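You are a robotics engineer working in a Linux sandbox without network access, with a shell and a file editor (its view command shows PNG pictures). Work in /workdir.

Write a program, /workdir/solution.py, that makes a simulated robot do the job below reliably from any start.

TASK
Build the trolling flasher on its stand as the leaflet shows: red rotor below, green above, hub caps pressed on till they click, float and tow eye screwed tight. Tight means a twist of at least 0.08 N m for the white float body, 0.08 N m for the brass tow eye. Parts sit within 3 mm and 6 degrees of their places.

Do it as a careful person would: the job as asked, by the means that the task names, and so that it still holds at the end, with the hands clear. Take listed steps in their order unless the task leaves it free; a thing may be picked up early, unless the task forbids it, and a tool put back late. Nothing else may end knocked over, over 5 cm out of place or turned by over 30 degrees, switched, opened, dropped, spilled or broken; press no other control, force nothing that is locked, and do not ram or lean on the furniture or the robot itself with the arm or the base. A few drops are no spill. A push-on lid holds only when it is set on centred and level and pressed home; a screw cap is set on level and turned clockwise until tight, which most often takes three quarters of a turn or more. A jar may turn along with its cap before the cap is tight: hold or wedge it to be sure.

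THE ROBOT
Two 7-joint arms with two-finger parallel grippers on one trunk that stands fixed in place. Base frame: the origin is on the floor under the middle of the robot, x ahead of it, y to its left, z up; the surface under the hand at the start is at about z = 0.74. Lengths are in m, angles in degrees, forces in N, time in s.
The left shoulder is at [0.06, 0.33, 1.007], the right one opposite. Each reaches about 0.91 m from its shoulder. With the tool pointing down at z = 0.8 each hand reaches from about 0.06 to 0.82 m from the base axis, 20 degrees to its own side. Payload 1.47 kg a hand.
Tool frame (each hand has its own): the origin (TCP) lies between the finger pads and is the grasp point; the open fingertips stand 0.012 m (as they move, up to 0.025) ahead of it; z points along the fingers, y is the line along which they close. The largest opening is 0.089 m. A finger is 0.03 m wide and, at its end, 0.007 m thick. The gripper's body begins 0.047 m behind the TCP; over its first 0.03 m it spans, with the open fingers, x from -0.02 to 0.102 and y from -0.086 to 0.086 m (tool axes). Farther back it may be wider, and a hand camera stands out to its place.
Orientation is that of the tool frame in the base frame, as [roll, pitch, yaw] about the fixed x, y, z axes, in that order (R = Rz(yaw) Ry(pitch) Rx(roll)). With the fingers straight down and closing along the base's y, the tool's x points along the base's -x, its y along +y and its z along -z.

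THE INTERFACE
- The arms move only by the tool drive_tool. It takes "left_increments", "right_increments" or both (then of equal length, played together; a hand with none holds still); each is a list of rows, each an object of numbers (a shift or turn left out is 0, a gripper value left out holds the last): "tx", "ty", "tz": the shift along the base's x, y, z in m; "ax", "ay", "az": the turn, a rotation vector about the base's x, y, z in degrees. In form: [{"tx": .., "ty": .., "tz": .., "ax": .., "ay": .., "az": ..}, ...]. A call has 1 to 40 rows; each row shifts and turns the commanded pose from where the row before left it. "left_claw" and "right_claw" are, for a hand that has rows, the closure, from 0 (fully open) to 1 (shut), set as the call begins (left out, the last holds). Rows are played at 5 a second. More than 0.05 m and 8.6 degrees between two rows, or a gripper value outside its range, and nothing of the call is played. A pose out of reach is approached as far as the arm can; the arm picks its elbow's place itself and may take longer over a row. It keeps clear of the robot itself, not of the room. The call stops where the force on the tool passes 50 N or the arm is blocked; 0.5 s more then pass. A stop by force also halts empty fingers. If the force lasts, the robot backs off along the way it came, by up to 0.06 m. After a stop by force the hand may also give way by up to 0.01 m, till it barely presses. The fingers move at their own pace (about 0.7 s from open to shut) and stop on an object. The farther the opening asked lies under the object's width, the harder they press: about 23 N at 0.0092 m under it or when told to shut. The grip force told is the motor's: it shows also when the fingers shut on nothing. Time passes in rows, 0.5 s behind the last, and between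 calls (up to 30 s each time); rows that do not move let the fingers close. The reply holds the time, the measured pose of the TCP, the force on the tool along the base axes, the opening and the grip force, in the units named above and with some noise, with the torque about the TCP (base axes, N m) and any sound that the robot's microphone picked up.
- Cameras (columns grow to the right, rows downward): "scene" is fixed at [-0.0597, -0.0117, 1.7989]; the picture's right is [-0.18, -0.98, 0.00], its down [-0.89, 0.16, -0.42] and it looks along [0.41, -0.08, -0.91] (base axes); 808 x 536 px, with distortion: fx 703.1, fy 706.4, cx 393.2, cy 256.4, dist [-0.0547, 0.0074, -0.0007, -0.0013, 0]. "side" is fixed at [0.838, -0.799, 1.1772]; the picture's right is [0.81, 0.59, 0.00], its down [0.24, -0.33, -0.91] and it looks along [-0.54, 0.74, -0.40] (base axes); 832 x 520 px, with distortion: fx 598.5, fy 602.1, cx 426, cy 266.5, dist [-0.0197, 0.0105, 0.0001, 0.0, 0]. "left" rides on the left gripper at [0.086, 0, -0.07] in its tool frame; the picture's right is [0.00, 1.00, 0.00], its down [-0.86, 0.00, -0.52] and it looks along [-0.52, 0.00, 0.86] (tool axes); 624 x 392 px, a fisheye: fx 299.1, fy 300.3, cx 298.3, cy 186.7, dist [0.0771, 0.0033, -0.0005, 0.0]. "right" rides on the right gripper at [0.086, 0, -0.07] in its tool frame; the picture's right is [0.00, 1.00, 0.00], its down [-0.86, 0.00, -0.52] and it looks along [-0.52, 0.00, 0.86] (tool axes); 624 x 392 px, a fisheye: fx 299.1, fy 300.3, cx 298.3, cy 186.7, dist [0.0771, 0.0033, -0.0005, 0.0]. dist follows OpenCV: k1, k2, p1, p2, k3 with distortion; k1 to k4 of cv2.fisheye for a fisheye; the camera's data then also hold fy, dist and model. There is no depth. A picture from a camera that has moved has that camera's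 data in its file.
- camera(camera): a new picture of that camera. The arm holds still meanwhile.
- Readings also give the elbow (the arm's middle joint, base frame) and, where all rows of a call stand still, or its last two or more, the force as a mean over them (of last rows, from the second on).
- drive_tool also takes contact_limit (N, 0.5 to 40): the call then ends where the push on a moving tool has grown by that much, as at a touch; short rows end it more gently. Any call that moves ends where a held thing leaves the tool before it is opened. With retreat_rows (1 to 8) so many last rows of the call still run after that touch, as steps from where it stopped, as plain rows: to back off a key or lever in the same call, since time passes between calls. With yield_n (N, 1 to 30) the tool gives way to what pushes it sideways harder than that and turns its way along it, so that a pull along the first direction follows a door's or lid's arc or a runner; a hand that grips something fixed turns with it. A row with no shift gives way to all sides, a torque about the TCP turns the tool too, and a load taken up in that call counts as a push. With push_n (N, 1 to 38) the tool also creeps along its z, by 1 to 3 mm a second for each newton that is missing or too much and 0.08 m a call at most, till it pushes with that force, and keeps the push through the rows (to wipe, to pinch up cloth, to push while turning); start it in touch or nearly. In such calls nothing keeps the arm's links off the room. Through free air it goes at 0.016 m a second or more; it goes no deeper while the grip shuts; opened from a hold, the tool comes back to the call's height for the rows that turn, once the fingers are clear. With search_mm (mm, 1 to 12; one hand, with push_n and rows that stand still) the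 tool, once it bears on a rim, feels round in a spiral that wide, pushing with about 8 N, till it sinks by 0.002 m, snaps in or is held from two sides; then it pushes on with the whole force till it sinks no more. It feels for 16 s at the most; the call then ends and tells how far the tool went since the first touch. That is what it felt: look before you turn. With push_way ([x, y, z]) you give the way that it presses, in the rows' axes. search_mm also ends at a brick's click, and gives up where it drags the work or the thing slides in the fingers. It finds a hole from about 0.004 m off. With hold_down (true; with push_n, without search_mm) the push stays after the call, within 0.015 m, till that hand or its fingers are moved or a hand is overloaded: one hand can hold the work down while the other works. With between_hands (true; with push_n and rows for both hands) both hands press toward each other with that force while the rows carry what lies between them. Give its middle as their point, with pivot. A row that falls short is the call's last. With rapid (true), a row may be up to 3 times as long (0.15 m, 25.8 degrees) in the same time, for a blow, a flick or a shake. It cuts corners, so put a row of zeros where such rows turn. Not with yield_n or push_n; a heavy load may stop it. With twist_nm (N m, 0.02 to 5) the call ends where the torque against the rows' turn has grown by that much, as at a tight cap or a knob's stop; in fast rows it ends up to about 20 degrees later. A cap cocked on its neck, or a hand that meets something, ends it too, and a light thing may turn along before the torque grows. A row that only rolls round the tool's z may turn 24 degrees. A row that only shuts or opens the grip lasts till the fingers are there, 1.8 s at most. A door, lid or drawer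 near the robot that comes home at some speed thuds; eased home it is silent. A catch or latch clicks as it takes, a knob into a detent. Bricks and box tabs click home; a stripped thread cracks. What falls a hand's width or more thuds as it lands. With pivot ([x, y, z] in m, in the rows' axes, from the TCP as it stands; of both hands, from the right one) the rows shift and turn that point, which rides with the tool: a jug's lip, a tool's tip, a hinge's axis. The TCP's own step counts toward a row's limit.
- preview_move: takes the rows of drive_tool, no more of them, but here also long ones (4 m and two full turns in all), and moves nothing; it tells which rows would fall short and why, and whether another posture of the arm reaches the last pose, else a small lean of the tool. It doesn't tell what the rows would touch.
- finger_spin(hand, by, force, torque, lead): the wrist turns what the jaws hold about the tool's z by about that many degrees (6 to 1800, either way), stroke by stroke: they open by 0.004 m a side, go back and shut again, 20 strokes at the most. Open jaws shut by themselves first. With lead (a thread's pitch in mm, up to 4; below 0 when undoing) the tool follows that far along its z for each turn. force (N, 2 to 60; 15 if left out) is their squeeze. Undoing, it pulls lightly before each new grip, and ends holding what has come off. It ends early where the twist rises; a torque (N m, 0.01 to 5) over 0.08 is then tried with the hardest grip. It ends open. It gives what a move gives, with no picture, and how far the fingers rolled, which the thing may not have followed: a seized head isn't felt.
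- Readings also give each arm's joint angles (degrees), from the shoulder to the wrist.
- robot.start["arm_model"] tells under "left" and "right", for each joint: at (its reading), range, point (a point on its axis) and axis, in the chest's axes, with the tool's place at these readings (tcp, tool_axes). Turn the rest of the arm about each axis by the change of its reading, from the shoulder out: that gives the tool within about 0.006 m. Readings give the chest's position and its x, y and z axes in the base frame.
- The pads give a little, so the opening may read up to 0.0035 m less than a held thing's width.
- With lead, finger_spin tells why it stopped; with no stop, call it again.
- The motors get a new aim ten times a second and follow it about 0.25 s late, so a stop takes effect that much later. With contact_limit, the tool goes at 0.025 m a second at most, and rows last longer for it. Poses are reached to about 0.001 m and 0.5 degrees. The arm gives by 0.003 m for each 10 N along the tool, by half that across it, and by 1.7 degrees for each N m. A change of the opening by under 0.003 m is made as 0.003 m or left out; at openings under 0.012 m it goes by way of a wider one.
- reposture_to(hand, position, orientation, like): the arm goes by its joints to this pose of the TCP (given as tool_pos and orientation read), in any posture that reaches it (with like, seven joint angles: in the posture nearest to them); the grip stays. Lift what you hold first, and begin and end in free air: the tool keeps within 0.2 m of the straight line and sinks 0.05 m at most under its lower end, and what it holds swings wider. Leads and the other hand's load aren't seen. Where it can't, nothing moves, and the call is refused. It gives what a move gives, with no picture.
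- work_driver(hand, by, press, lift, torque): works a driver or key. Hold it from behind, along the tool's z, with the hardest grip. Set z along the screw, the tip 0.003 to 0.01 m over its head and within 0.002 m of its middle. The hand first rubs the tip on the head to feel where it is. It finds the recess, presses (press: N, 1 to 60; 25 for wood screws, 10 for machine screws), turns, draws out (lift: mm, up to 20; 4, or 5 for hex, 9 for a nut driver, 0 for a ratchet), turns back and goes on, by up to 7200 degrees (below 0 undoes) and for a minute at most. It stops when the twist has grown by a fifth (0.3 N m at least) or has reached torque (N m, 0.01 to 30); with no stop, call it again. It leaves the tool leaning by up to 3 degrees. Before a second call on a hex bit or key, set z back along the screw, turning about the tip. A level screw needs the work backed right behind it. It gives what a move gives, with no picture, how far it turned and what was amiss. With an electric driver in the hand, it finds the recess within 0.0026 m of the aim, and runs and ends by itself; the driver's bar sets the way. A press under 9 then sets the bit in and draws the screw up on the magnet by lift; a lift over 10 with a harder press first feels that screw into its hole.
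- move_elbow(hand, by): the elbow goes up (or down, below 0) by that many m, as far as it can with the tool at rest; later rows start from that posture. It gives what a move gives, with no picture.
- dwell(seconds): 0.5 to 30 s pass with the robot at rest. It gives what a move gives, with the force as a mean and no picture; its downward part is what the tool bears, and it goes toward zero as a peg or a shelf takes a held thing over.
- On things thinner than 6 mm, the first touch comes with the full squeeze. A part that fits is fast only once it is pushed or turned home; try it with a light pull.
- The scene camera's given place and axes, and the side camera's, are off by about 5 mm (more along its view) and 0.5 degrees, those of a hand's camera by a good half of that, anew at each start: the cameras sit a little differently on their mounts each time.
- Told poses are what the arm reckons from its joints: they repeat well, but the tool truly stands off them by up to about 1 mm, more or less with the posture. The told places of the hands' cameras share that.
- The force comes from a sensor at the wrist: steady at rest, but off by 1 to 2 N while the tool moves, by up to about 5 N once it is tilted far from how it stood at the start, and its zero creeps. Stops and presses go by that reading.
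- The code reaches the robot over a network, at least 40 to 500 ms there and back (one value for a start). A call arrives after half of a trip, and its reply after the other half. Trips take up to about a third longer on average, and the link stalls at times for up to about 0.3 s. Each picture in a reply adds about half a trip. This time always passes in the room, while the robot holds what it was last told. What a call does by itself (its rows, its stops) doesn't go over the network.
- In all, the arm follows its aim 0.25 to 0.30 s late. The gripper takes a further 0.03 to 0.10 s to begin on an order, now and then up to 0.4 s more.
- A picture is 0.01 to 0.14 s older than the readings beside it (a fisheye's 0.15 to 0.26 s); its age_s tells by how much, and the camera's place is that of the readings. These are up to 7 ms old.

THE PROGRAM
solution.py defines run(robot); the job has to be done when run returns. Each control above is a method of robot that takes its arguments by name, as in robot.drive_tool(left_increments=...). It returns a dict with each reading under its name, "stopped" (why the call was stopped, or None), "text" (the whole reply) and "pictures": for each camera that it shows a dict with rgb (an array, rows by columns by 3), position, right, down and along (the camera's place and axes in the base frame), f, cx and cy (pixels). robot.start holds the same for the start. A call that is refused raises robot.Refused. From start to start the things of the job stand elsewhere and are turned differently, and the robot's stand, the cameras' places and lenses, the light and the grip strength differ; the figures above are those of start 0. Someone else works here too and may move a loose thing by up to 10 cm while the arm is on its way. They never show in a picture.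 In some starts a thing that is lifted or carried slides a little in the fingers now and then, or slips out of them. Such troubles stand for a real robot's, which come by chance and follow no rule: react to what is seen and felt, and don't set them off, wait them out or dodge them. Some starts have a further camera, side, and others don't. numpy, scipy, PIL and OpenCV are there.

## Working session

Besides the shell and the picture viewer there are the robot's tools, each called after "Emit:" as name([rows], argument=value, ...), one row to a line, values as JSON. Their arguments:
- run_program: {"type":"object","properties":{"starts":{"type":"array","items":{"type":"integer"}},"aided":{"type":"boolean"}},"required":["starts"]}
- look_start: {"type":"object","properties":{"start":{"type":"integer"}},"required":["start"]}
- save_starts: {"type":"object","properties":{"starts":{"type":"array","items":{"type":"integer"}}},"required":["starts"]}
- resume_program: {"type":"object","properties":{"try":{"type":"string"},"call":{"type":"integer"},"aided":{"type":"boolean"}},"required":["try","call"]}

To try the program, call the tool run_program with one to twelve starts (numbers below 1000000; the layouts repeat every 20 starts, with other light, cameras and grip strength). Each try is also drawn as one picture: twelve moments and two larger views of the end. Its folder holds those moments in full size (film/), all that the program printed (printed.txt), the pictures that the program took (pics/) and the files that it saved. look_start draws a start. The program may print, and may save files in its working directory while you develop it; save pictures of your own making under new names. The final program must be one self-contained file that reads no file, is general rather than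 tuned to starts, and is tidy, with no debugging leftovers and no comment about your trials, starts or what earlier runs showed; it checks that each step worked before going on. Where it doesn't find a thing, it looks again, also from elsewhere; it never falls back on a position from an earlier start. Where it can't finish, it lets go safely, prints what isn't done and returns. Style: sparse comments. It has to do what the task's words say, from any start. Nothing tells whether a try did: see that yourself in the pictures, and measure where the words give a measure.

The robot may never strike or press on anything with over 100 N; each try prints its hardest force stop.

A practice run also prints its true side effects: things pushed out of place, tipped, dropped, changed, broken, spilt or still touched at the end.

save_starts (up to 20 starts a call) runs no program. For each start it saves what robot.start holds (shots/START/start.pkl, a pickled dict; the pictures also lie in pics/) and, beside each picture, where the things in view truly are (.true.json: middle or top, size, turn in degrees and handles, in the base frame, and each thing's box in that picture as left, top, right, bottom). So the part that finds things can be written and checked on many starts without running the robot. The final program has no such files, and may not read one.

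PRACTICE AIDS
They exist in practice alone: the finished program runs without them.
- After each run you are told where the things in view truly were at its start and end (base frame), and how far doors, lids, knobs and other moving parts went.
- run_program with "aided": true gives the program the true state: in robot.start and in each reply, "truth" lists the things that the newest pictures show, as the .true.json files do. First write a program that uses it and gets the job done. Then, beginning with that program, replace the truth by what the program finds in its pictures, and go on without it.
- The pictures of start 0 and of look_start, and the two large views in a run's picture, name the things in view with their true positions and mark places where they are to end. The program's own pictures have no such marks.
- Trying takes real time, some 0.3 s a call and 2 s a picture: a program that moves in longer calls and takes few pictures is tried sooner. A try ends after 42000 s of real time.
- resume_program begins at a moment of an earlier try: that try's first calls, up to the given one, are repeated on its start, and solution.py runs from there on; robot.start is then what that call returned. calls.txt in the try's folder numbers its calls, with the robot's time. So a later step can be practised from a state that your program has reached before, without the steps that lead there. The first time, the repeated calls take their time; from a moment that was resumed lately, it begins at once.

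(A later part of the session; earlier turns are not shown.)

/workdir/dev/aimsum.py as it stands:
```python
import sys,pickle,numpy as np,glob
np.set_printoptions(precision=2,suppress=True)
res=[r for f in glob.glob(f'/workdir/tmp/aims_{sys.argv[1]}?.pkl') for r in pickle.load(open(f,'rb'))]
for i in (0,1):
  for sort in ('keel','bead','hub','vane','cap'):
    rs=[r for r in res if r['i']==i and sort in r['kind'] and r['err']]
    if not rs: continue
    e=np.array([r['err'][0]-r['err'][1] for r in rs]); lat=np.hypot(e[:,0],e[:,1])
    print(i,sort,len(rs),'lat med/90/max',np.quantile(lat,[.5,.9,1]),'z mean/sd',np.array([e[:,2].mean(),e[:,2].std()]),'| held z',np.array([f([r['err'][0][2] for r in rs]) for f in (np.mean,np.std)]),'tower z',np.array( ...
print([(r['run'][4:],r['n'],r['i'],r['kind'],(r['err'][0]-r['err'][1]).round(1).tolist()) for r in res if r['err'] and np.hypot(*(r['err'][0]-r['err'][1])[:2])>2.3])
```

```bash
cd /workdir; cat src/a_geom.py src/c_parts.py src/e_fit.py; cat dev/devtools.py dev/mk.sh dev/build.sh
```

```text
"""Builds the trolling flasher on its stand.

Parts are located by fitting their shapes to hand-camera pictures. A part that
cannot be picked up the way it has to be set on is passed from hand to hand.
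Every part is measured again in the fingers, and checked once it is in place.
"""
import collections
import copy
import functools
import itertools
import math

import cv2
import numpy as np
from scipy.spatial import ConvexHull
from scipy.spatial.transform import Rotation

MM = 0.001
X, Y, Z = np.eye(3)
HANDS = ('left', 'right')
OTHER = {'left': 'right', 'right': 'left'}


# ---------------------------------------------------------------- geometry

def norm(v):
    return float(np.linalg.norm(v))


def unit(v):
    v = np.asarray(v, float)
    return v / (np.linalg.norm(v, axis=-1, keepdims=True) + 1e-12)


def turn(vector):
    """Rotation matrix of a rotation vector in degrees."""
    return cv2.Rodrigues(np.radians(np.asarray(vector, float)))[0]


def turn_of(R):
    return Rotation.from_matrix(R[:3, :3]).as_rotvec(degrees=True)


def angle(a, b):
    return math.degrees(math.atan2(norm(np.cross(a, b)), float(np.dot(a, b))))


def heading(v):
    return math.degrees(math.atan2(v[1], v[0]))


def wrap(a, period=360.0):
    return (a + period / 2) % period - period / 2


def swing(a, b):
    """Smallest rotation that takes direction a to b."""
    axis = np.cross(a, b)
    if norm(axis) < 1e-9:
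        axis = np.cross(a, X if abs(a[0]) < 0.9 else Y)
    return turn(unit(axis) * angle(a, b))


def pose(R=None, p=(0, 0, 0)):
    T = np.eye(4)
    if R is not None:
        T[:3, :3] = R
    T[:3, 3] = p
    return T


def inv(T):
    return pose(T[:3, :3].T, -T[:3, :3].T @ T[:3, 3])


def apply(T, points):
    return np.asarray(points) @ T[:3, :3].T + T[:3, 3]


def shifted(T, by):
    return pose(T[:3, :3], T[:3, 3] + by)


def turned(T, R, about):
    return pose(R @ T[:3, :3], about + R @ (T[:3, 3] - about))


def frame(y, z, p=(0, 0, 0)):
    y = unit(y)
    z = unit(z - y * np.dot(y, z))
    return pose(np.column_stack([np.cross(y, z), y, z]), p)


def pointing_down(yaw, p):
    """Tool pose with the fingers down and the camera looking towards yaw."""
    return pose(turn(Z * yaw) @ np.diag([-1.0, 1.0, -1.0]), p)


def gap(A, B):
    return norm(A[:3, 3] - B[:3, 3]), norm(turn_of(A[:3, :3] @ B[:3, :3].T))


def between(A, B, s):
    R = turn(turn_of(B[:3, :3] @ A[:3, :3].T) * s) @ A[:3, :3]
    return pose(R, A[:3, 3] * (1 - s) + B[:3, 3] * s)

RED, GREEN, PINK, GOLD, ORANGE, PALE, GREY, WOOD, MAT, HOLE = range(10)
HOLE_RADIUS = 17 * MM


def bore(radius, height):
    return [(lathe((radius, height), sides=16), Z), (lathe((radius, 0), sides=16), -Z)]


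def vane_shape(colour):
    x = np.array([11, 16, 23, 31, 40, 49, 58, 67, 75, 82.0])
    w = np.array([6.8, 9.65, 12.5, 14.4, 15.3, 14.9, 13.15, 10.1, 5.6, 0.3])
    leaf = np.vstack([np.c_[x, side * w, np.full(len(x), z)] for side in (-1, 1) for z in (-0.5, 0.5)])
    leaf = leaf @ turn(X * (30 if colour == RED else -30)).T + [0, 0, 5.5]
    peg = np.vstack([box((-4, 4), (-4, 4), (-9, 0)), oblong((-3, 3), (-3, 3), -10)])
    return Shape([(box((-7.5, 11), (-6, 6), (0, 11)), colour), (peg, colour), (leaf, PALE)])


def hub_shape(colour):
    holes = [(oblong((12.9, 21.1), (-4.1, 4.1), z) @ turn(Z * 90 * k).T, side)
             for k in range(4) for z, side in ((11.7, Z), (0, -Z))]
    return Shape([(lathe((28.2, 0), (28.2, 11.7), sides=64), colour), (lathe((7.3, 11.7), (7.3, 24)), colour)],
                 holes + bore(3.2, 24), spacing=2)


def cap_shape(colour):
    return Shape([(lathe((23.5, 0), (23.5, 1.5), sides=64), colour), (lathe((8.7, 1.5), (8.7, 10.3)), colour)],
                 bore(2.6, 10.3), spacing=2)


def eye_shape():
    outline = ((6.4, 7.6), (13, 14.9), (11.7, 26.1), (7.2, 29.7))
    plate = np.array([(side * w, y, z) for w, z in outline for side in (-1, 1) for y in (-2, 2)])
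    holes = [(lathe((3.6, 2), sides=16) @ turn(X * side * -90).T + [0, 0, 21.5], side * Y) for side in (-1, 1)]
    return Shape([(lathe((7, 0), (7, 8)), GOLD), (plate, GOLD)], holes + [(lathe((2.4, 0), sides=12), -Z)])


def pins(*places):
    return [(box((x - 2, x + 2), (y - 2, y + 2), (12, 17)), WOOD) for x, y in places]


def finger_tip(opening):
    """How far (mm) the fingertips stand ahead of the tool's origin."""
    return math.sqrt(55 ** 2 - (opening / 2 - 8.98) ** 2) - 30.04


@functools.lru_cache(64)
def finger_shape(opening):
    tip, solids = finger_tip(opening), []
    for side in (-1, 1):
        a, b, c, d = side * (opening / 2 + np.array([0, 2.4, 7.2, 14]))
        for half, y, end in ((14.7, (a, b), tip - 1.2), (15, (b, c), tip)):
            solids.append((np.vstack([box((-half, half), y, (tip - 40, end - 1.5)), box((-13.3, 13.3), y, (end,))]), GREY))
        solids.append((box((-7, 7), (c, d), (tip - 40, tip - 11)), GREY))
    return Shape(solids)


@functools.lru_cache(64)
def link_shape(opening):
    """The links behind the fingers, and the gripper's housing."""
    tip, half = finger_tip(opening), opening / 2
    swung = math.atan2(half - 8.98, tip + 30.04) - math.atan2(35.5, 42)
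    elbow = np.array([35, -91]) + np.array([[52, 20], [40, -2]]) @ turn(Z * -math.degrees(swung))[:2, :2].T
    link = [(half + 3, tip - 40), (half + 16, tip - 38), (half + 34, tip - 58), (14, -76), (35, -98), *elbow]
    solids = [np.array([(x, side * y, z) for y, z in link for x in (-15, 15)]) for side in (-1, 1)]
    return Shape([(vertices, GREY) for vertices in solids + [box((-22, 32), (-53, 53), (-110, -47))]], spacing=6)


def gripper(T, opening):
    opening = max(0, round(opening * 2) / 2)
    return [(finger_shape(opening), T), (link_shape(opening), T), (WRIST, T)]


WRIST = Shape([(vertices, GREY) for vertices in (
    lathe((45, -290), (45, -100), sides=12), box((-57, -22), (-18, 18), (-122, -85)), box((69, 104), (-16, 16), (-93, -57)),
    np.vstack([box((30, 45), (-7, 7), (-132, -118)), box((78, 92), (-7, 7), (-90, -76))]))], spacing=8)
BEAD = Shape([(lathe((6, 0), (7.4, 1.5), (7.4, 10.5), (6, 12)), PINK)], bore(3.6, 12), spacing=1.2)
KEEL = Shape([(box((-18, 18), (-6, 6), (0, 32)), GOLD), (lathe((2.35, 32), (2.35, 85.8), (1.4, 87), sides=16), PALE)])
FLOAT = Shape([(lathe((8, 0), (8, 7.4)), GOLD), (lathe((8.3, 7.4), (15, 15), (15, 21)), PALE),
               (lathe((15, 21), (15, 29)), ORANGE), (lathe((15, 29), (15, 35), (7.3, 44)), PALE),
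               (lathe((2.35, 44), (2.35, 109.8), (1.4, 111), sides=16), PALE)])
EYE = eye_shape()
STAND = Shape([(box((-60, 60), (-60, 60), (0, 12)), GREY), (box((-28.1, 28.1), (-15.4, 15.4), (12, 31.7)), PALE)],
              [(oblong((-18.2, 18.2), (-6.2, 6.2), 31.7), Z)], spacing=3)
BOARD = [(box((-115, 115), (-130, 130), (0, 12)), WOOD), (box((18, 42), (-120, 120), (12, 24)), WOOD)]
TRAY = Shape(BOARD + pins((-80, 95), (-80, 45), (-25, 82)), spacing=5)
KEEL_TRAY = Shape(BOARD + pins((-80, -45), (-80, -95)) + [(box((-45, -15), (-108, -52), (12, 24)), WOOD)], spacing=5)
RACK_SEATS = [pose(None, np.array([30, y, 24]) * MM) for y in (-93, -31, 31, 93)]
KEEL_SEAT = pose(turn(Z * 90), np.array([-30, -80, 13]) * MM)
SLOT = Shape([(box((-20, 20), (-8, 8), (0, 22)), HOLE)], spacing=10)
SLOT_PLACES = {KEEL_TRAY: KEEL_SEAT, STAND: pose(None, Z * 16 * MM)}


def refine(shape, T, views, reaches=(6, 4, 3, 2, 2), slack=(20, 20, 20, 40, 40, 40), axes=None, play=0.0,
           pivot=None, inner=0.6):
    """Moves the pose until the shape's edges lie on those of the pictures.

    `slack` is how far (mm, degrees) it may be off, along and about `axes`;
    `play` is how far (mm) the cameras may disagree with each other.
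    """
    start, count = T, len(views)
    pivot = shape.middle if pivot is None else pivot
    A = np.kron(np.eye(2), np.eye(3) if axes is None else axes)
    prior = A @ np.diag(1 / (np.array(slack) * np.repeat([MM, np.pi / 180], 3)) ** 2) @ A.T
    offsets = np.zeros((count, 3))
    for reach in reaches:
        middle = apply(T, pivot)
        rows, misses, weights = [], [], []
        for k, view in enumerate(views):
            line = Outline(view, shape, shifted(T, offsets[k]))
            if len(line.uv) < 4:
                continue
            (line.search if reach > 6 else line.measure)(reach)
            side = line.side @ T[:3, :3].T
            J = np.zeros((len(side), 6 + 3 * count))
            J[:, :3] = J[:, 6 + 3 * k:9 + 3 * k] = side
            J[:, 3:6] = np.cross(apply(T, line.points) - middle, side)
            rows.append(J * line.scale[:, None])
            misses.append(line.offset)
            weights.append(line.weight * line.strength * np.where(line.outer, 1.0, inner))
        if not rows:
            break
        J, miss, weight = np.vstack(rows), np.concatenate(misses), np.concatenate(weights)
        P = np.eye(6 + 3 * count) / (max(play, 1e-3) * MM) ** 2
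        P[:6, :6] = prior
        away = np.r_[middle - apply(start, pivot), np.radians(turn_of(T @ inv(start))), offsets.ravel()]
        x = np.zeros(len(P))
        for width in (0.6, 0.3, 0.2):
            w = weight / (1 + ((miss - J @ x) / (width * reach)) ** 2) ** 2 / 0.8 ** 2
            x = np.linalg.solve((J.T * w) @ J + P, (J.T * w) @ miss - P @ away)
        T = shifted(turned(T, turn(np.degrees(x[3:6])), middle), x[:3])
        offsets += x[6:].reshape(-1, 3)
    return T, offsets


MOUNT = pose(Rotation.from_euler('xyz', [-31.14, 0, 90], degrees=True).as_matrix(), [0.0863, 0, -0.0705])
KNUCKLES = Shape([(box((-20, 20), (-90, 90), (-47, -21)), GREY)], spacing=20)


def calibrate(views, opening):
    """Where a hand's camera truly sits in the tool frame, from the open fingers in its pictures."""
    view = copy.copy(views[0])
    view.signal = sum(v.signal for v in views) / len(views)
    view.T, view.hands, view.blockers = MOUNT, [], [(KNUCKLES, np.eye(4))]
    fingers = finger_shape(opening)
    line = Outline(view, fingers, np.eye(4))
    points, across = line.points[line.outer][::2], line.across[line.outer][::2]
    best = np.zeros(3)
    for step, probe in ((2 * MM, 4), (0.5 * MM, 1.5)):
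        shifts = best + step * box(*[range(-4, 5)] * 3)
        uv = view.project(points + shifts[:, None])
        contrast = sample(view.signal, uv + probe * across)[..., 0] - sample(view.signal, uv - probe * across)[..., 0]
        best = shifts[contrast.clip(-5, 15).mean(1).argmax()]
    T = refine(fingers, pose(None, best), [view], (3, 2, 2, 1.5), (3, 3, 3, 0.25, 0.25, 0.25), pivot=view.eye, inner=0)[0]
    return inv(T) @ MOUNT




# ---- development only
import pickle as _pickle, time as _time, traceback as _tb, os as _os
_state = {'n': 0, 'time': 0, 'file': None, 'shown': 0}
_NAMED = {**{'kind ' + n: k for n, k in KINDS.items()}, **{'shape ' + n: k.shape for n, k in KINDS.items()},
          'STAND': STAND, 'TRAY': TRAY, 'KEEL_TRAY': KEEL_TRAY}


class _P(_pickle.Pickler):
    def persistent_id(self, o):
        if isinstance(o, (Kind, Shape)):
            return next((n for n, x in _NAMED.items() if x is o), None)


class _U(_pickle.Unpickler):
    def persistent_load(self, n):
        return _NAMED[n]

    def find_class(self, module, name):
        return globals()[name] if name in ('Thing', 'Room') else super().find_class(module, name)


def _plain(o):
    if isinstance(o, (Thing, Room)): return ('@' + type(o).__name__, _plain(o.__dict__))
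    if isinstance(o, dict): return {k: _plain(v) for k, v in o.items()}
    if isinstance(o, (list, tuple)): return type(o)(_plain(v) for v in o)
    return o


def _rich(o):
    if isinstance(o, tuple) and len(o) == 2 and isinstance(o[0], str) and o[0].startswith('@'):
        x = object.__new__(globals()[o[0][1:]]); x.__dict__.update(_rich(o[1])); return x
    if isinstance(o, dict): return {k: _rich(v) for k, v in o.items()}
    if isinstance(o, (list, tuple)): return type(o)(_rich(v) for v in o)
    return o


def save_state(f, o):
    with open(f, 'wb') as h: _P(h).dump(_plain(o))


def load_state(f):
    with open(f, 'rb') as h: return _rich(_U(h).load())


def note(*what):
    with np.printoptions(precision=2, suppress=True, linewidth=200):
        text = f"[{_state['n']} t{_state['time']:.0f} c{_time.process_time():.0f}] " + ' '.join(str(round(float(w), 2) if isinstance(w, (float, np.floating)) else w) for w in what)
    text = text.replace('np.float64', '')
    text = __import__('re').sub(r'(\.\d\d)\d+', r'\1', text)
    text = ' '.join(text.split(' ')) if '\n' in text else ' '.join(text.split())
    if _state['file']:
        with open(_state['file'], 'a') as f: print(text, file=f)
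    elif _os.environ.get('NOTES'): print(text)


def _crop(c, T, half, n, items, gamma=0.75):
    a = unit(T - c.eye); up = Z if abs(a[2]) < 0.97 else -c.T[:3, 1]; r = unit(np.cross(a, up)); d = np.cross(a, r)
    g = np.linspace(-half, half, n); A, B = np.meshgrid(g, g)
    uv = c.project(T + A.reshape(-1, 1) * r + B.reshape(-1, 1) * d).reshape(n, n, 2).astype(np.float32)
    im = (255 * (cv2.remap(c.rgb, uv[..., 0], uv[..., 1], cv2.INTER_CUBIC) / 255.) ** gamma).astype(np.uint8)
    for k, (shape, S) in enumerate(items):
        o = Outline(c, shape, S); P = apply(S, o.points) - c.eye; P = P * (norm(T - c.eye) / (P @ a))[:, None] + c.eye - T
        for p in P:
            x, y = (p @ r + half) / (2 * half) * (n - 1), (p @ d + half) / (2 * half) * (n - 1)
            cv2.circle(im, (int(x * 16), int(y * 16)), 10, [(0, 255, 255), (255, 255, 0), (255, 255, 255)][k % 3], -1, cv2.LINE_AA, 4)
    return im


def show(name, views, items, centre, half=0.04, n=300):
    if not _state['file']: return
    im = np.hstack([_crop(v, centre, half, n, items) for v in views])
    cv2.putText(im, f"{_state['n']} {name}", (2, 12), 0, 0.45, (255, 255, 255))
    _state['shown'] += 1
    cv2.imwrite(f"show_{_state['n']:04d}_{_state['shown']:03d}_{name.replace(' ', '_')}.jpg", im[..., ::-1], [cv2.IMWRITE_JPEG_QUALITY, 92])


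def checkpoint(job):
    note('======== step', len(job.tower.parts), job.tower.wanted.name, [h.name for h in job.hands if h.held])
    if _state['file']:
        save_state(f"state_{_state['n']:04d}.pkl", dict(room=job.room, loose=job.loose, parts=job.tower.parts, surveys=job.surveys, extra={k: getattr(job, k) for k in ('surveyed', 'setbacks', 'misses', 'fastened', 'offered', 'undone')},
                   hands={h.name: {k: getattr(h, k) for k in ('mount', 'cast', 'bias', 'held', 'grip', 'width', 'sets', 'told', 'q', 'opening', 'sent', 'tried', 'since')} for h in job.hands}))


def resumed(make, robot):
    if not robot.start.get('time', 1) or not _os.path.exists('/workdir/tmp/resume.txt'):
        return make(robot)
    import glob
    name, n = open('/workdir/tmp/resume.txt').read().split()
    now, robot.start = robot.start, _pickle.load(open(f'/workdir/shots/{int(name.split("start")[1].split("_")[0]) % 20}/start.pkl', 'rb'))
    with open(f'/workdir/runs/{name}/log.pkl', 'rb') as f:
        first = _pickle.load(f)[2]
    if 'arm_model' in first: robot.start = first
    job, state = make(robot), load_state(f'/workdir/runs/{name}/state_{int(n):04d}.pkl')
    job.room = job.tower.room = state['room']
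    job.loose, job.tower.parts, job.surveys = state['loose'], state['parts'], state['surveys']
    job.__dict__.update(state.get('extra', {'surveyed': True}))
    for h in job.hands: h.__dict__.update({'sent': state['hands'][h.name]['told'], **state['hands'][h.name]})
    job.rig.call('dwell', seconds=0.5)
    return job
#!/bin/bash
cd /workdir; dev/build.sh; cat dev/sol.py "$@" dev/logwrap.py > solution.py; python -m pyflakes solution.py 2>/dev/null | head; python -c "import solution"
#!/bin/bash
cd /workdir; cat src/[a-z]_*.py dev/devtools.py > dev/sol.py
```

```bash
cd /workdir; sed -n 340,365p src/l_job.py; cat src/f_find.py
```

```text
            found = len(places) and Holds(hand, present_grasp(hand), places, space, False).exact(0)
            if found and self.get_to(hand, shifted(found[1], Z * 0.03) @ inv(hand.grip)):
                hand.feel(shifted(hand.order, Z * -0.031), 0.003, 3)
                self.loose.append(Thing(kind, hand.T @ hand.grip, merit=np.inf))
                note('put down', found[1][:3, 3], 'up', up, 'drop', drop / MM, (hand.T @ hand.grip - found[1])[:3, 3] / MM)
                hand.let_go()
                return hand.glide(backed(hand.order, STANDOFF))
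        raise Setback(f'there is no place to lay the {kind.name} down')

    def hand_over(self, giver, ends):
        taker, kind = giver.other, giver.held
        grasps = grasps_of(kind)
        found = taking_over(inv(giver.grip), giver.width, ends[taker])
        place = found and plan_meeting(giver, grasps.T[found[1]], grasps.width[found[1]], self.space())
        if place is None:
            self.put_down(giver)
            raise Setback(f'the {kind.name} cannot be handed over as it is held')
        g = found[1]
        note('hand over', found[0], 'width', grasps.width[g], 'q', grasps.cost[g], 'at', place[:3, 3])
        self.open_up(taker)
        self.travel(giver, place @ inv(giver.grip))
        self.stand_off(taker, giver.T @ giver.grip @ grasps.T[g], grasps.width[g])
        views, before = [taker.look(), giver.look()], giver.T @ giver.grip
        T, offsets = fit_held(giver, views, 0.8)
        show('hand over', views, [(kind.shape, T)], apply(T, kind.core), 0.04)
        giver.grip = inv(giver.T) @ shifted(T, offsets[1])
# ----------------------------------------------------------- finding parts

TABLE = 0.74


def orientations(axes, spins, period=360, along=Z):
    """Rotations that point `along` all round the sphere, each with several turns about it."""
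    k = np.arange(axes)
    tilt, azimuth = np.arccos(1 - 2 * k / (axes - 1)), k * 2.39996
    spin = Rotation.from_rotvec(np.outer(np.arange(spins) * period / spins, Z), degrees=True).as_matrix()
    R = Rotation.from_euler('yz', np.c_[tilt, azimuth]).as_matrix()[:, None] @ spin
    return R.reshape(-1, 3, 3) @ (np.eye(3) if along is Z else swing(along, Z))


SIGHTS = orientations(120, 1)[:, :, 2]


class Kind:
    """A sort of part.

    `core` (mm) is the middle of its thickest piece, which has the colour `colour` and looks `girth` mm thick.
    It repeats itself every `spin` degrees about its z (0: round) and lies at rest with one of `ups` upward.
    """

    def __init__(self, name, shape, colour, core, girth, turns, spin, ups):
        self.name, self.shape, self.colour = name, shape, colour
        self.sort = name.split()[-1]
        self.core, self.girth, self.turns, self.spin, self.ups = np.array(core) * MM, girth, turns, spin, ups
        probes = []
        for c in set(shape.colours):
            skin = shape.skin[shape.skin[:, 6] == c]
            skin = skin[np.lexsort(np.round(skin[:, [0, 3, 4, 5]].T / [[0.001], [0.7], [0.7], [0.7]]))]
            probes.append(skin[np.unique(np.linspace(0, len(skin) - 1, 56).astype(int))])
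            probes[-1][:, 7] *= skin[:, 7].sum() / probes[-1][:, 7].sum() / MM ** 2 * (0.5 if c == PALE else 1)
        probes = np.vstack(probes)
        self.probes, self.probe_colours = probes[:, :3] - self.core, probes[:, 6].astype(int)
        self.probe_areas = np.array([np.maximum(probes[:, 3:6] @ sight, 0) * probes[:, 7]
                                     * ~shape.hides(sight, probes[:, :3]) for sight in SIGHTS])
        height = {'vane': 11, 'hub': 11.5, 'cap': 1.5}.get(self.sort)
        self.flip = height and pose(turn(X * 180), Z * height * MM)


class Thing:
    def __init__(self, kind, T, lie='free', merit=0.0):
        self.kind, self.shape, self.T, self.lie, self.merit = kind, kind.shape, T, lie, merit

    @property
    def core(self):
        return apply(self.T, self.kind.core)


VANE_TURNS, DISC_TURNS = orientations(260, 12, along=X), orientations(60, 1)
KINDS = {kind.name: kind for kind in [
    Kind('keel', KEEL, GOLD, (0, 0, 16), (4, 20), orientations(150, 8, 180), 180, (Z, X, Y)),
    Kind('bead', BEAD, PINK, (0, 0, 6), (3, 10), DISC_TURNS, 0, (Z, X)),
    Kind('float', FLOAT, PALE, (0, 0, 25), (8, 20), orientations(500, 1), 0, (Z,)),
    Kind('eye', EYE, GOLD, (0, 0, 17), (2.4, 16), orientations(80, 6, 180), 180, (Z, unit([0, 0.97, -0.22]))),
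    *[kind for name, colour in (('red', RED), ('green', GREEN)) for kind in (
        Kind(name + ' hub', hub_shape(colour), colour, (0, 0, 7), (7, 34), DISC_TURNS, 90, (Z, -Z)),
        Kind(name + ' cap', cap_shape(colour), colour, (0, 0, 2), (7, 28), DISC_TURNS, 0, (Z, -Z)),
        Kind(name + ' vane', vane_shape(colour), colour, (1.5, 0, 4), (3, 13), VANE_TURNS, 360, ()))]]}


def judge(shape, T, views, offsets=None):
    """How well the pictures bear a pose out.

    Gives a merit, the shares of its colours and of its edges that are there, and the edges' part of the merit.
    """
    sums = np.full(4, 1e-6)
    for k, view in enumerate(views):
        S = T if offsets is None else shifted(T, offsets[k])
        uv, colours, area = view.cover(shape, S)
        weight = area * np.where(colours == PALE, 0.5, 1)
        sums[:2] += view.agreement(uv, colours) @ weight, weight.sum()
        line = Outline(view, shape, S)
        if len(line.uv) > 3:
            line.measure(2)
            weight = line.weight * shape.spacing * np.where(line.outer | (line.colour == HOLE), 1, 0.5)
            sums[2:] += (line.strength * np.exp(-(line.offset / 0.9) ** 2)) @ weight, weight.sum()
    agree, area, found, length = sums / len(views)
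    return agree + 3 * (found - 0.4 * length), (1 + agree / area) / 2, found / length, found - 0.4 * length


def rough_merit(kind, R, core, views, room=None):
    """Colour agreement for many poses at once, given by rotation and place of the core."""
    points = core[:, None] + kind.probes @ R.transpose(0, 2, 1)
    merit = 0
    for view in views:
        areas = kind.probe_areas[((view.eye - core.mean(0)) @ R @ SIGHTS.T).argmax(1)]
        merit = merit + (view.agreement((view.project(points) + 0.5).astype(int), kind.probe_colours) * areas).sum(1)
    merit = merit / len(views)
    sunk = np.maximum(0, -room.support(points[:, ::2]).min(1) / MM - 2) if room else 0
    return merit - np.abs(merit) * np.minimum(0.04 * sunk, 1)


def guesses(kind, core, views, room, R, count, flat=False):
    """Distinct poses near a place that the colours speak for, starting from the rotations R."""
    rng, found = np.random.default_rng(0), []
    merit = rough_merit(kind, R, np.tile(core, (len(R), 1)), views, room)
    while len(found) < count and merit.max() > -1e9:
        best, place = R[merit.argmax()], core
        alike = R[:, :, 2] @ best[:, 2] > 0.85
        if kind.spin > 90:
            side = R[:, :, 0] @ best[:, 0]
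            alike &= (np.abs(side) if kind.spin == 180 else side) > 0.85
        merit[alike] = -np.inf
        for size in (1, 1, 0.7, 0.5, 0.3, 0.2):
            steps = rng.normal(size=(40, 6)) * size * (np.arange(40) > 0)[:, None] * ((0, 0, 1, 1, 1, 0) if flat else 1)
            tried = Rotation.from_rotvec(steps[:, :3] * 8, degrees=True).as_matrix() @ best
            places = place + steps[:, 3:] * 2.5 * MM
            value = rough_merit(kind, tried, places, views, room)
            best, place = tried[value.argmax()], places[value.argmax()]
        found.append((value.max(), kind, pose(best, place - best @ kind.core), 'flat' if flat else 'free'))
    return found


def candidates(kind, core, views, room):
    """Rough poses of a part near a place: lying anyhow, flat on a support, or in a socket."""
    lowest = ((kind.shape.vertices - kind.core) @ kind.turns[:, 2].T).min(0) + core[2]
    found = guesses(kind, core, views, room, kind.turns[lowest > min(TABLE - 0.015, np.quantile(lowest, 0.8))], 6)
    for up, level in itertools.product(kind.ups, room.LEVELS):
        height = level - ((kind.shape.vertices - kind.core) @ up).min()
        if abs(height - core[2]) < 0.014:
            yaws = [0] if kind.spin <= 90 and abs(up[2]) == 1 else range(0, 360, 12)
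            R = np.array([turn(Z * yaw) @ swing(up, Z) for yaw in yaws])
            found += guesses(kind, np.r_[core[:2], height], views, room, R, 1, flat=True)
    seats = [T for T in room.seats(kind) if norm(apply(T, kind.core) - core) < 0.014]
    return found, [(kind, T, 'seated') for T in seats]


def best_spin(kind, T, views):
    """A hub's turn about its axis: where its four holes are darkest."""
    spins = np.arange(0, 90, 3.0)
    a = np.radians(spins[:, None] + 90 * np.arange(4)).ravel()
    up = (views[0].eye - T[:3, 3]) @ T[:3, 2] > 0
    points = apply(T, np.c_[HOLE_RADIUS * np.cos(a), HOLE_RADIUS * np.sin(a), np.full(len(a), 0.0117 * up)])
    light = 0
    for view in views:
        seen = view.shows(points) & ~kind.shape.hides(apply(inv(T), view.eye), apply(inv(T), points))
        value = np.log(sample(view.signal, view.project(points))[:, 0] + 8)
        if seen.any():
            light = light + np.where(seen, value - value[seen].mean(), 0)
    light = np.broadcast_to(light, len(a)).reshape(-1, 4).sum(1)
    return T @ pose(turn(Z * spins[sum(np.roll(light, k) for k in range(-3, 4)).argmin()]))


SLACKS = {'free': (5, 5, 5, 20, 20, 20), 'flat': (5, 5, 0.3, 0.2, 0.2, 20), 'seated': (3, 3, 0.4, 1.5, 1.5, 4),
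          'built': (2, 2, 1, 3, 3, 3)}


def settle(kind, T, lie, views, room):
    """Fits a rough pose closely. A pose that is at rest counts for more, one that floats or sinks in for less."""
    T = refine(kind.shape, T, views, (4, 3, 2), SLACKS[lie], play=0.7)[0]
    if kind.spin == 90:
        T = best_spin(kind, T, views)
    T, offsets = refine(kind.shape, T, views, (2.5, 2, 2), SLACKS[lie], play=0.7)
    merit, colours, edges, _ = judge(kind.shape, T, views, offsets)
    clear = 0 if lie == 'seated' else room.support(apply(T, kind.shape.cloud)).min() / MM
    merit *= (1 if lie == 'free' else 1.06) - np.clip(0.04 * (abs(clear) - 1.5), 0, 0.15 if clear > 0 else 0.9)
    return Thing(kind, T, lie, merit if colours > 0.7 and edges > 0.3 else 0)


def identify(kinds, core, views, room, known=None, thorough=False):
    """The kind and pose that explain the pictures best near a place."""
    rough, poses = [], [(known.kind, known.T, known.lie)] if known else []
    for kind in kinds:
        found, seated = candidates(kind, core, views, room)
        rough += found
        poses += seated
        for shift in (X, -X, Y, -Y, Z, -Z) if thorough else ():
            rough += candidates(kind, core + 7 * MM * shift, views, room)[0]
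    rough.sort(key=lambda r: -r[0])
    rough = [r[1:] for r in rough if r[0] >= rough[0][0] - 0.3 * abs(rough[0][0])]
    poses += [r for r in rough if r[2] == 'free'][:16 if thorough else 4] + [r for r in rough if r[2] == 'flat'][:3]
    best = max((settle(*p, views, room) for p in poses), key=lambda thing: thing.merit)
    if best.kind.flip is None:
        return best
    return max(best, settle(best.kind, best.T @ best.kind.flip, 'free', views, room), key=lambda thing: thing.merit)


def views_of(point, views, count=5):
    seeing = [v for v in views if v.shows(point[None], 10, 8 * MM)[0]]
    return sorted(seeing, key=lambda v: norm(v.eye - point))[:count]


def patches(colour, views, allowed):
    """Middles and half widths (mm) of the unexplained patches of a colour, widest first."""
    depth = []
    for view in views:
        share = view.share(colour) + (view.share(ORANGE) if colour == PALE else 0)
        mask = cv2.morphologyEx(((share > 0.5) & view.free(colour)).astype(np.uint8), cv2.MORPH_CLOSE, np.ones((3, 3)))
        depth.append(cv2.GaussianBlur(cv2.distanceTransform(mask, cv2.DIST_L2, 5), (0, 0), 1))

    def width(points):
        widths = np.full((len(views), len(points)), np.nan)
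        for view, d, row in zip(views, depth, widths):
            far = np.linalg.norm(points - view.eye, axis=1)
            if far.min() < 0.45:
                seen = view.shows(points, 6) & (far < 0.45)
                row[seen] = (sample(d, view.project(points)) * far / view.focal[0] / MM)[seen]
        count = np.isfinite(widths).sum(0)
        return np.where(count > 1, (np.nansum(np.sqrt(widths), 0) / np.maximum(count, 1)) ** 2, 0)

    found = []
    for view, d in zip(views, depth):
        v, u = np.nonzero((d == cv2.dilate(d, np.ones((15, 15)))) & (d > (6 if colour == PALE else 2)))
        rough = view.on_level(np.c_[u, v], TABLE + 0.015)
        for k in np.flatnonzero(allowed(rough) & (np.linalg.norm(rough - view.eye, axis=1) < 0.42)):
            if any(norm(np.cross(p - view.eye, unit(rough[k] - view.eye))) < (w + 3) * MM for p, w in found):
                continue
            points = view.on_level(np.c_[u, v][k], TABLE + np.arange(3, 60, 3) * MM)
            points = points[width(points).argmax()] + 2 * MM * box(*[range(-2, 3)] * 3)
            widths = width(points)
            if widths.max() > 2.4 and allowed(points[widths.argmax()][None])[0]:
                found.append((points[widths.argmax()], widths.max()))
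    return sorted(found, key=lambda f: -f[1])


def find_things(kinds, views, room):
    things = []
    for view in views:
        uv = np.moveaxis(np.indices(view.size[::-1] // 4)[::-1], 0, -1) * 4 + 2
        outside = cv2.resize(1 - room.allows(view.on_level(uv, TABLE)).astype(np.uint16), view.size.tolist(),
                             interpolation=cv2.INTER_NEAREST)
        view.claimed |= outside << PALE | outside << GOLD
    for colour in (RED, GREEN, PINK, PALE, GOLD):
        tried = []
        while any(kind.colour == colour for kind in kinds):
            before = len(things)
            for core, width in patches(colour, views, room.allows):
                fitting = [k for k in kinds if k.girth[0] < width < k.girth[1]
                           and (k.colour == colour or (k.sort, colour) == ('eye', PALE))]
                near = views_of(core, views)
                taken = any(t.shape.distance(apply(inv(t.T), core[None]))[0] < 2 * MM for t in things)
                if not fitting or len(near) < 2 or taken or any(norm(core - p) < 5 * MM for p in tried):
                    continue
                tried.append(core)
                thing = identify(fitting, core, near, room)
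                if thing.merit > 60:
                    things.append(thing)
                    for view in views:
                        view.claim(thing.shape, thing.T)
            if len(things) == before:
                break
    return things
```

```bash
cd /workdir; cat dev/mock.py dev/logwrap.py dev/aims.py dev/aimall.sh dev/sub.py
```

```text
import sys; sys.path.insert(0,'/workdir/dev')
from util import *
import sol, copy, os
RGB={RED:(150,35,30),GREEN:(35,110,55),PINK:(190,70,105),GOLD:(160,125,35),ORANGE:(200,110,50),PALE:(185,178,168),GREY:(48,46,44),WOOD:(170,135,92),MAT:(80,94,79)}
class Refused(Exception): pass
class Mock:
    Refused=Refused
    def __init__(s,n,seed=0):
        s.start=pickle.load(open(f'/workdir/shots/{n}/start.pkl','rb')); s.room,s.things=load_state(f'/workdir/tmp/world{n}.pkl')
        keep=[]
        for k in KINDS.values(): keep+=sorted([t for t in s.things if t.kind is k],key=lambda t:-t.merit)[:sum(a==k.name for a,_ in STEPS)]
        s.things=keep
        s.chain={h:x.chain for h,x in Rig(s).hands.items()}; s.rng=np.random.default_rng(seed)
        s.q={h:np.array(s.start[h+'_joint angles']) for h in HANDS}; s.T={h:toolpose(s.start,h) for h in HANDS}
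        s.o={h:88.9 for h in HANDS}; s.held={h:None for h in HANDS}; s.t=0; s.n=0; s.pics=0; s.rays={}; s.turns={}; s.slip=float(os.environ.get('SLIP',0)); s.slide=float(os.environ.get('SLIDE',0)); s.mover=float(os.environ.get('MOVE',0))
    def reply(s,stopped=None,**k):
        s.n+=1; sol._state['n']=s.n; sol._state['time']=s.t
        r={'stopped':stopped,'text':'','time':s.t}
        for h in HANDS:
            r.update({h+'_tool_pos':s.T[h][:3,3].copy(),h+'_orientation':Rotation.from_matrix(s.T[h][:3,:3]).as_euler('xyz',degrees=True),h+'_joint angles':s.q[h].copy(),
                      h+'_opening':s.o[h]*MM,h+'_wrist_force':np.zeros(3),h+'_moment':np.zeros(3),h+'_grasp_force':0})
        return {**r,**k}
    def put(s,h,T):
        s.T[h]=T
        if s.held[h]: s.held[h][0].T=T@s.held[h][1]
    def audit(s,h,what):
        held=[x[0] for x in s.held.values() if x]; o=OTHER[h]
        sp=Space(s.room,bodies_of(t for t in s.things if t not in held))
        st=Stance(s.chain[h],s.T[h],s.q[h],s.o[h]); so=Stance(s.chain[o],s.T[o],s.q[o],s.o[o])
        c=min(sp.of_bodies(st.bodies,0.005),apart(st.bodies,so.bodies,0.005),Space(s.room,[],[so]).of_arms(st,0.005)+0.01)
        if c<-0.8*MM: print('  HIT',s.n,h,what,round(c/MM,1))
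    def floor(s,h):
        t=s.held[h][0]; low=apply(t.T,t.shape.vertices)[:,2].min()
        if norm((t.T[:3,3]-s.room.stand[:3,3])[:2])<0.025 and t.T[2,2]>0.98:
            hs=[z for n,z in STEPS if n==t.kind.name and not (t.kind.sort=='bead' and any(x is not t and x.kind is t.kind and abs(x.T[2,3]+0.006*x.T[2,2]-0.006-TABLE-z*MM)<0.003 and norm((x.T-s.room.stand)[:2,3])<0.01 for x in s.things))]
            return t.T[2,3]-TABLE-(min(hs)+1*(t.kind.sort in('float','eye')))*MM
        return s.room.support(apply(t.T,t.shape.vertices)).min()
    def drive_tool(s,**k):
        h=next(h for h in HANDS if h+'_increments' in k); rows=k[h+'_increments']; assert 1<=len(rows)<=40; stopped=None
        if h+'_claw' in k:
            o=88.9*(1-k[h+'_claw']); s.t+=0.6
            if s.held[h] and o>s.o[h]+1:
                if not s.held[OTHER[h]]:
                    t=s.held[h][0]; f=s.floor(h); t.T=shifted(t.T,-Z*f)
                s.held[h]=None
            if o<s.o[h] and not s.held[h]:
                for t in s.things:
                    p=apply(inv(s.T[h])@t.T,t.shape.cloud)/MM; tip=finger_tip(o); p=p[(abs(p[:,0])<14.7)&(p[:,2]<tip-1.2)&(p[:,2]>tip-40)&(abs(p[:,1])<s.o[h]/2)]
                    if len(p)>2 and np.ptp(p[:,1])>o:
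                        o=np.ptp(p[:,1])+0.1
                        if not s.held[OTHER[h]]: t.T=shifted(t.T,-s.T[h][:3,1]*(p[:,1].max()+p[:,1].min())/2*MM)
                        s.held[h]=(t,inv(s.T[h])@t.T); break
            if not(s.held[h] and o<s.o[h]-20 and False): s.o[h]=o
        for r in rows:
            d=np.array([r.get(a,0) for a in('tx','ty','tz','ax','ay','az')],float); assert norm(d[:3])<=0.05 and (norm(d[3:])<=8.6 or norm(d[3:])<=24 and abs(unit(d[3:])@s.T[h][:3,2])>0.999),d
            T=pose(turn(d[3:])@s.T[h][:3,:3],s.T[h][:3,3]+d[:3]); q,c=s.chain[h].descend(s.q[h][None],T[None]); s.t+=0.2
            if gap(s.chain[h].forward(q)[0][0],T)[0]>0.006: print('  REACH',s.n,h); break
            s.q[h]=q[0]; s.put(h,T); s.audit(h,'rows')
            if s.held[h] and 'contact_limit' in k and d[2]<0 and s.floor(h)<0: s.put(h,shifted(T,-Z*s.floor(h))); stopped="touch row's line"; break
            if s.held[h] and 'twist_nm' in k:
                t=s.held[h][0]; s.turns[id(t)]=s.turns.get(id(t),0)-d[5]
                if s.turns[id(t)]>300: stopped="twist row's line"; break
            if norm(d[:3])>0.005 and s.trouble(h): stopped='the held thing left the tool'; break
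        s.t+=0.6; return s.reply(stopped,**({'heard':'snap'} if stopped and k.get('contact_limit',0)>25 else {}))
    def scatter(s,t,xy):
        ups=[*t.kind.ups,*({'vane':[unit([-0.2,0.28,0.94]),unit([-0.1,0.95,0.28])],'float':[unit([0.99,0,-0.14])]}.get(t.kind.sort,[]))]; up=ups[s.rng.integers(len(ups))]
        sp=Space(s.room,bodies_of(x for x in s.things if x is not t))
        for r in np.arange(0,0.3,0.002):
            p=np.r_[xy+s.rng.normal(size=2)*r,TABLE]
            for z in (0,0.012):
                R=turn(Z*s.rng.uniform(0,360))@swing(up,Z); T=pose(R,p+Z*(z-((t.shape.vertices-t.shape.middle)@up).min())-R@t.shape.middle); P=apply(T,t.shape.cloud)
                if sp.of_points(P).min()>-0.2*MM and s.room.allows(P).all() and s.room.support(apply(T,t.shape.middle)[None]*[1,1,0]+[0,0,TABLE+z+0.001])[0]<0.002 and p[0]>0.25:
                    t.T=T; t.lie='free'; print('  scatter',s.n,t.kind.name,t.core.round(3),round(angle(T[:3,2],Z))); return
    def trouble(s,h):
        if s.rng.random()<s.mover:
            free=[t for t in s.things if norm((t.T-s.room.stand)[:2,3])>0.03 and all(not x or x[0] is not t for x in s.held.values())]
            if free:
                t=min(free,key=lambda t:norm(t.core-s.T[h][:3,3])); s.scatter(t,t.core[:2]+s.rng.normal(size=2)*0.04)
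        if not s.held[h] or s.held[OTHER[h]]: return False
        t,G=s.held[h]
        if s.floor(h)<0.015 or norm((t.T-s.room.stand)[:2,3])<0.006: return False
        if s.rng.random()<s.slide:
            G=shifted(turned(G,turn(Y*s.rng.normal()*10),Z*0.018),np.array([s.rng.normal()*2,0,abs(s.rng.normal())*2])*MM); s.held[h]=(t,G); s.put(h,s.T[h]); print('  slide',s.n,t.kind.name)
        if s.rng.random()<s.slip:
            s.held[h]=None; s.o[h]=0; s.scatter(t,t.core[:2]); return True
    def reposture_to(s,hand,position,orientation,like):
        a,b=s.q[hand],np.array(like); s.t+=1.1+abs(a-b).max()/55
        for f in np.linspace(0,1,12)[1:-1]:
            s.q[hand]=a+f*(b-a); s.put(hand,s.chain[hand].forward(s.q[hand][None])[0][0]); s.audit(hand,'swing')
        s.q[hand]=b; s.put(hand,pose(Rotation.from_euler('xyz',orientation,degrees=True).as_matrix(),np.array(position)+s.rng.normal(size=3)*0.0003)); return s.reply('the held thing left the tool' if s.trouble(hand) else None)
    def finger_spin(s,hand,**k):
        if s.held[hand]:
            s.put(hand,shifted(s.T[hand],-Z*(s.floor(hand)+0.004))); s.held[hand]=None; s.o[hand]+=8
        s.t+=10; return s.reply('tight')
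    def dwell(s,seconds): s.t+=seconds; return s.reply()
    def camera(s,camera):
        p=dict(s.start['pictures'][camera]); s.pics+=1; s.t+=0.25
        if camera in HANDS:
            C=s.T[camera]@MOUNT; p.update(position=C[:3,3],right=C[:3,0],down=C[:3,1],along=C[:3,2])
        v=View(p); W,H=v.size
        if camera not in s.rays: s.rays[camera]=(v.rays(np.dstack(np.meshgrid(np.arange(W),np.arange(H))))@v.T[:3,:3]).astype(np.float32)
        rays=s.rays[camera]@v.T[:3,:3].T.astype(np.float32); depth=np.where(rays[...,2]<-0.01,(TABLE-v.eye[2])/np.minimum(rays[...,2],-0.01),9); im=np.zeros((H,W,3),np.float32)+RGB[MAT]
        P=v.eye+rays*depth[...,None]; im[(s.room.heights[Ground.cells(P)]>TABLE)|(depth>2)]=(170,160,150)
        for shape,T in s.room.fixtures+bodies_of(s.things)+[b for h in HANDS for b in gripper(s.T[h],s.o[h])[:2 if h==camera else 3]]:
            eye=apply(inv(T),v.eye); ends=np.r_[shape.starts,len(shape.planes)]
            for k,(V,c) in enumerate(shape.solids):
                V=apply(T,V)
                if ((V-v.eye)@v.T[:3,2]).min()<0.02: continue
                uv=v.project(np.vstack([V,(V+np.roll(V,1,0))/2,(V+np.roll(V,2,0))/2])); lo=np.maximum(uv.min(0)-6,0).astype(int); hi=np.minimum(uv.max(0)+7,v.size).astype(int)
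                if (hi<=lo).any(): continue
                box_=np.s_[lo[1]:hi[1],lo[0]:hi[0]]; r=rays[box_]@T[:3,:3].astype(np.float32); pl=shape.planes[ends[k]:ends[k+1]].astype(np.float32)
                sl=r@pl[:,:3].T; t=-(pl[:,:3]@eye.astype(np.float32)+pl[:,3])/np.where(sl==0,1e-9,sl); e=np.where(sl<0,t,0); i=e.argmax(-1); e=e.max(-1); hit=(e<np.where(sl<0,9,t).min(-1))&(e<depth[box_])&(e>0)
                n=pl[i[hit],:3]; col=np.array(RGB[c])*(0.75+0.3*(n@T[:3,:3].T)@unit([0.4,0.25,0.9]))[:,None]
                pt=eye+r[hit]*e[hit][:,None]
                for loop,side in shape.rims:
                    L=loop*MM; ins=(abs((pt-L[0])@side)<1e-4)&(np.cross(np.roll(L,1,0)-L,pt[:,None]-L)@side*np.sign(np.cross(L[-1]-L[0],L.mean(0)-L[0])@side)>0).all(1); col[ins]*=0.4
                im[box_][hit]=col; depth[box_][hit]=e[hit]
        p['rgb']=(cv2.GaussianBlur(im,(0,0),0.6)+s.rng.normal(size=im.shape)*1.5).clip(0,255).astype(np.uint8); s.n+=1
        return {'pictures':{camera:p},'stopped':None}
if __name__=='__main__':
    import os,shutil
    for n in map(int,sys.argv[1:]):
        d=f'/workdir/tmp/mock{n}'; shutil.rmtree(d,ignore_errors=True); os.makedirs(d); os.chdir(d); sol._state['file']='notes.txt'
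        if not os.environ.get('SHOW'): sol.show=lambda *a,**k:None
        m=Mock(n,int(os.environ.get('SEED',0))); job=Job(m); t0=time.process_time()
        if not os.environ.get('SURVEY'):
            def survey():
                job.room=job.tower.room=job.room or copy.deepcopy(m.room,{id(x):x for x in(TRAY,KEEL_TRAY)}); job.surveys+=1; job.surveyed=True
                job.loose=[Thing(t.kind,t.T.copy(),t.lie,t.merit) for t in m.things if norm((t.T-m.room.stand)[:2,3])>0.025]
            job.survey=survey
            for h in job.hands: T=perch(0.42,0.38*h.side,0.97); h.reposture(T,h.chain.posture(T))
        print('start',n,end=' ')
        job.build(); print('  sim',round(m.t),'calls',m.n,'pics',m.pics,'cpu',round(time.process_time()-t0))
        os.system('grep -h SETBACK notes.txt | head -12')


# ---- development only


class _Logged:
    def __init__(self, robot):
        self.robot, self.Refused, self.start = robot, robot.Refused, robot.start
        self.file = open('log.pkl', 'wb')
        self.n = 0
        self.keep('start', {}, robot.start)

    def keep(self, name, args, reply):
        if isinstance(reply, dict):
            reply = dict(reply)
            if 'pictures' in reply:
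                reply['pictures'] = {k: {a: b for a, b in v.items() if a != 'rgb'} for k, v in reply['pictures'].items()}
        _pickle.dump((name, args, reply, _time.process_time()), self.file)
        self.file.flush()

    def __getattr__(self, name):
        def call(**args):
            try:
                reply = getattr(self.robot, name)(**args)
            except self.robot.Refused as e:
                self.keep(name, args, str(e))
                self.n += 1
                raise
            self.keep(name, args, reply)
            self.n += 1
            if isinstance(reply, dict) and 'time' in reply:
                _state['time'] = reply['time']
            _state['n'] = self.n
            return reply
        return call


_run = run


def run(robot):
    _state['file'] = 'notes.txt'
    try:
        _run(_Logged(robot))
    except Exception:
        note(_tb.format_exc())
        print(_tb.format_exc()[-700:])
    import resource
    print('cpu', round(_time.process_time()), 'calls', _state['n'], 'MB', resource.getrusage(0).ru_maxrss // 1024)
import sys,re; sys.path[:0]=['/workdir/dev','/workdir']
from util import *
import sol
OLD=[16,48,60,72,72,72,72,84,94,138,150,162,162,162,162,174,184,196]
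NAMES={'keel':'keel','bead':'bead','red hub':'red rotor','green hub':'green rotor','red vane':'red leaf','green vane':'green leaf','red cap':'red hub cap','green cap':'green hub cap'}
MID={'keel':(0,0,43.5),'bead':(0,0,6),'hub':(0,0,12),'cap':(0,0,5.2),'vane':(37.25,0,1.8)}
class Fake:
    Refused=Exception
def job_at(R,n):
    """A Job in the state of the last checkpoint before call n, with that call's readings."""
    rb=Fake(); rb.start=R.L[0][2]; job=Job(rb); st=R.state(n)
    job.room=job.tower.room=st['room']; job.loose,job.tower.parts=st['loose'],st['parts']; job.__dict__.update(st.get('extra',{}))
    if R.dir.split('/')[-1]<'013':
        for k,p in enumerate(job.tower.parts): p.T=shifted(p.T,Z*(STEPS[k][1]-OLD[k])*MM)
    for h in job.hands: h.__dict__.update(st['hands'][h.name]); h.read(R.reading(n))
    for h in job.hands: h.sent=h.told
    return job
def feed(R,job,ns):
    """Makes the hands' next looks return the pictures of these calls."""
    q={}
    for n in ns: q[R.L[n][1]['camera']]=n
    def camera(camera): return {'pictures':{camera:withrgb(R.L[q[camera]][2]['pictures'][camera])}}
    job.rig.robot.camera=camera
    for h in job.hands: h.read(R.reading(ns[0])); h.sent=h.told
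def episodes(name):
    """Lists of the calls at which the aims of one set_on ended."""
    out=[]; prev=''
    for l in open(f'/workdir/runs/{name}/notes.txt'):
        m=re.match(r'\[(\d+) .*?\] (\S+)',l)
        if not m: continue
        if m[2].startswith('====='): out.append([])
        if m[2]=='grip' and prev=='sight': out[-1].append(int(m[1]))
        if m[2] not in('slid?','spun?'): prev=m[2]
    return [e for e in out if e]
def truth_at(R,n): return next(x[2]['truth'] for x in R.L[n::-1] if isinstance(x[2],dict) and 'truth' in x[2])
def error(R,n,job,hand,D):
    tr=truth_at(R,n); k=hand.held
    def near(name,P):
        c=[np.array(t['centre']) for t in tr if NAMES.get(name,'?') in t['name']]
        c=min(c,key=lambda c:norm(c-P)) if c else None
        return c if c is not None and norm(c-P)<0.012 else None
    if k.sort not in MID: return None
    P=apply(hand.T@hand.grip,np.array(MID[k.sort])*MM); t=near(k.name,P)
    if t is None: return None
    refs=[job.tower.last('hub')] if k.sort=='vane' else [p for p in job.tower.head() if p.kind.sort in('keel','bead','hub','cap')] or job.tower.parts[-1:]
    es=[]
    for p in refs:
        if p.kind.sort in MID:
            Q=apply(D@p.T,np.array(MID[p.kind.sort])*MM); u=near(p.kind.name,Q)
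            if u is not None: es.append(Q-u)
    if not es:
        u=[np.array(x['centre']) for x in tr if 'stand' in x['name']][0]; z=job.tower.top(); Q=apply(D,np.r_[job.room.stand[:2,3],z]); es=[Q-np.r_[u[:2],z]]
    return (P-t)/MM,np.mean(es,0)/MM
if __name__=='__main__':
    res=[]
    for name in sys.argv[2:]:
        R=Run(name)
        for ep in episodes(name):
            job=job_at(R,ep[0]); hand=next(h for h in job.hands if h.held); D=None
            for i,n in enumerate(ep[:2]):
                feed(R,job,[n-1,n]); g=hand.grip
                try: D,views=job.aim(hand,D)
                except Setback as e: print(name,n,hand.held.name,e); break
                res.append(dict(run=name,n=n,i=i,kind=hand.held.name,step=len(job.tower.parts),err=error(R,n,job,hand,D),D=D,grip=hand.grip,before=g,tool=hand.T,trim=views[1].trim,
                    dz=(apply(D,np.r_[job.room.stand[:2,3],job.tower.top()])[2]-job.tower.top())/MM))
    pickle.dump(res,open(f'/workdir/tmp/aims_{sys.argv[1]}.pkl','wb'))
#!/bin/bash
cd /workdir; export OMP_NUM_THREADS=1; dev/build.sh; t=$1; rm -f tmp/aims_$t?.pkl
python dev/aims.py ${t}1 012_start0 012_start1 012_start4 & python dev/aims.py ${t}2 012_start7 012_start10 012_start13; wait; python dev/aimsum.py $t
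def sub(f,a,b,n=1):
    f='/workdir/src/'+[x for x in __import__('os').listdir('/workdir/src') if x.startswith(f+'_')][0] if len(f)==1 else f
    s=open(f).read(); assert s.count(a)>=1,(f,a); open(f,'w').write(s.replace(a,b) if n==0 else s.replace(a,b,n))
```

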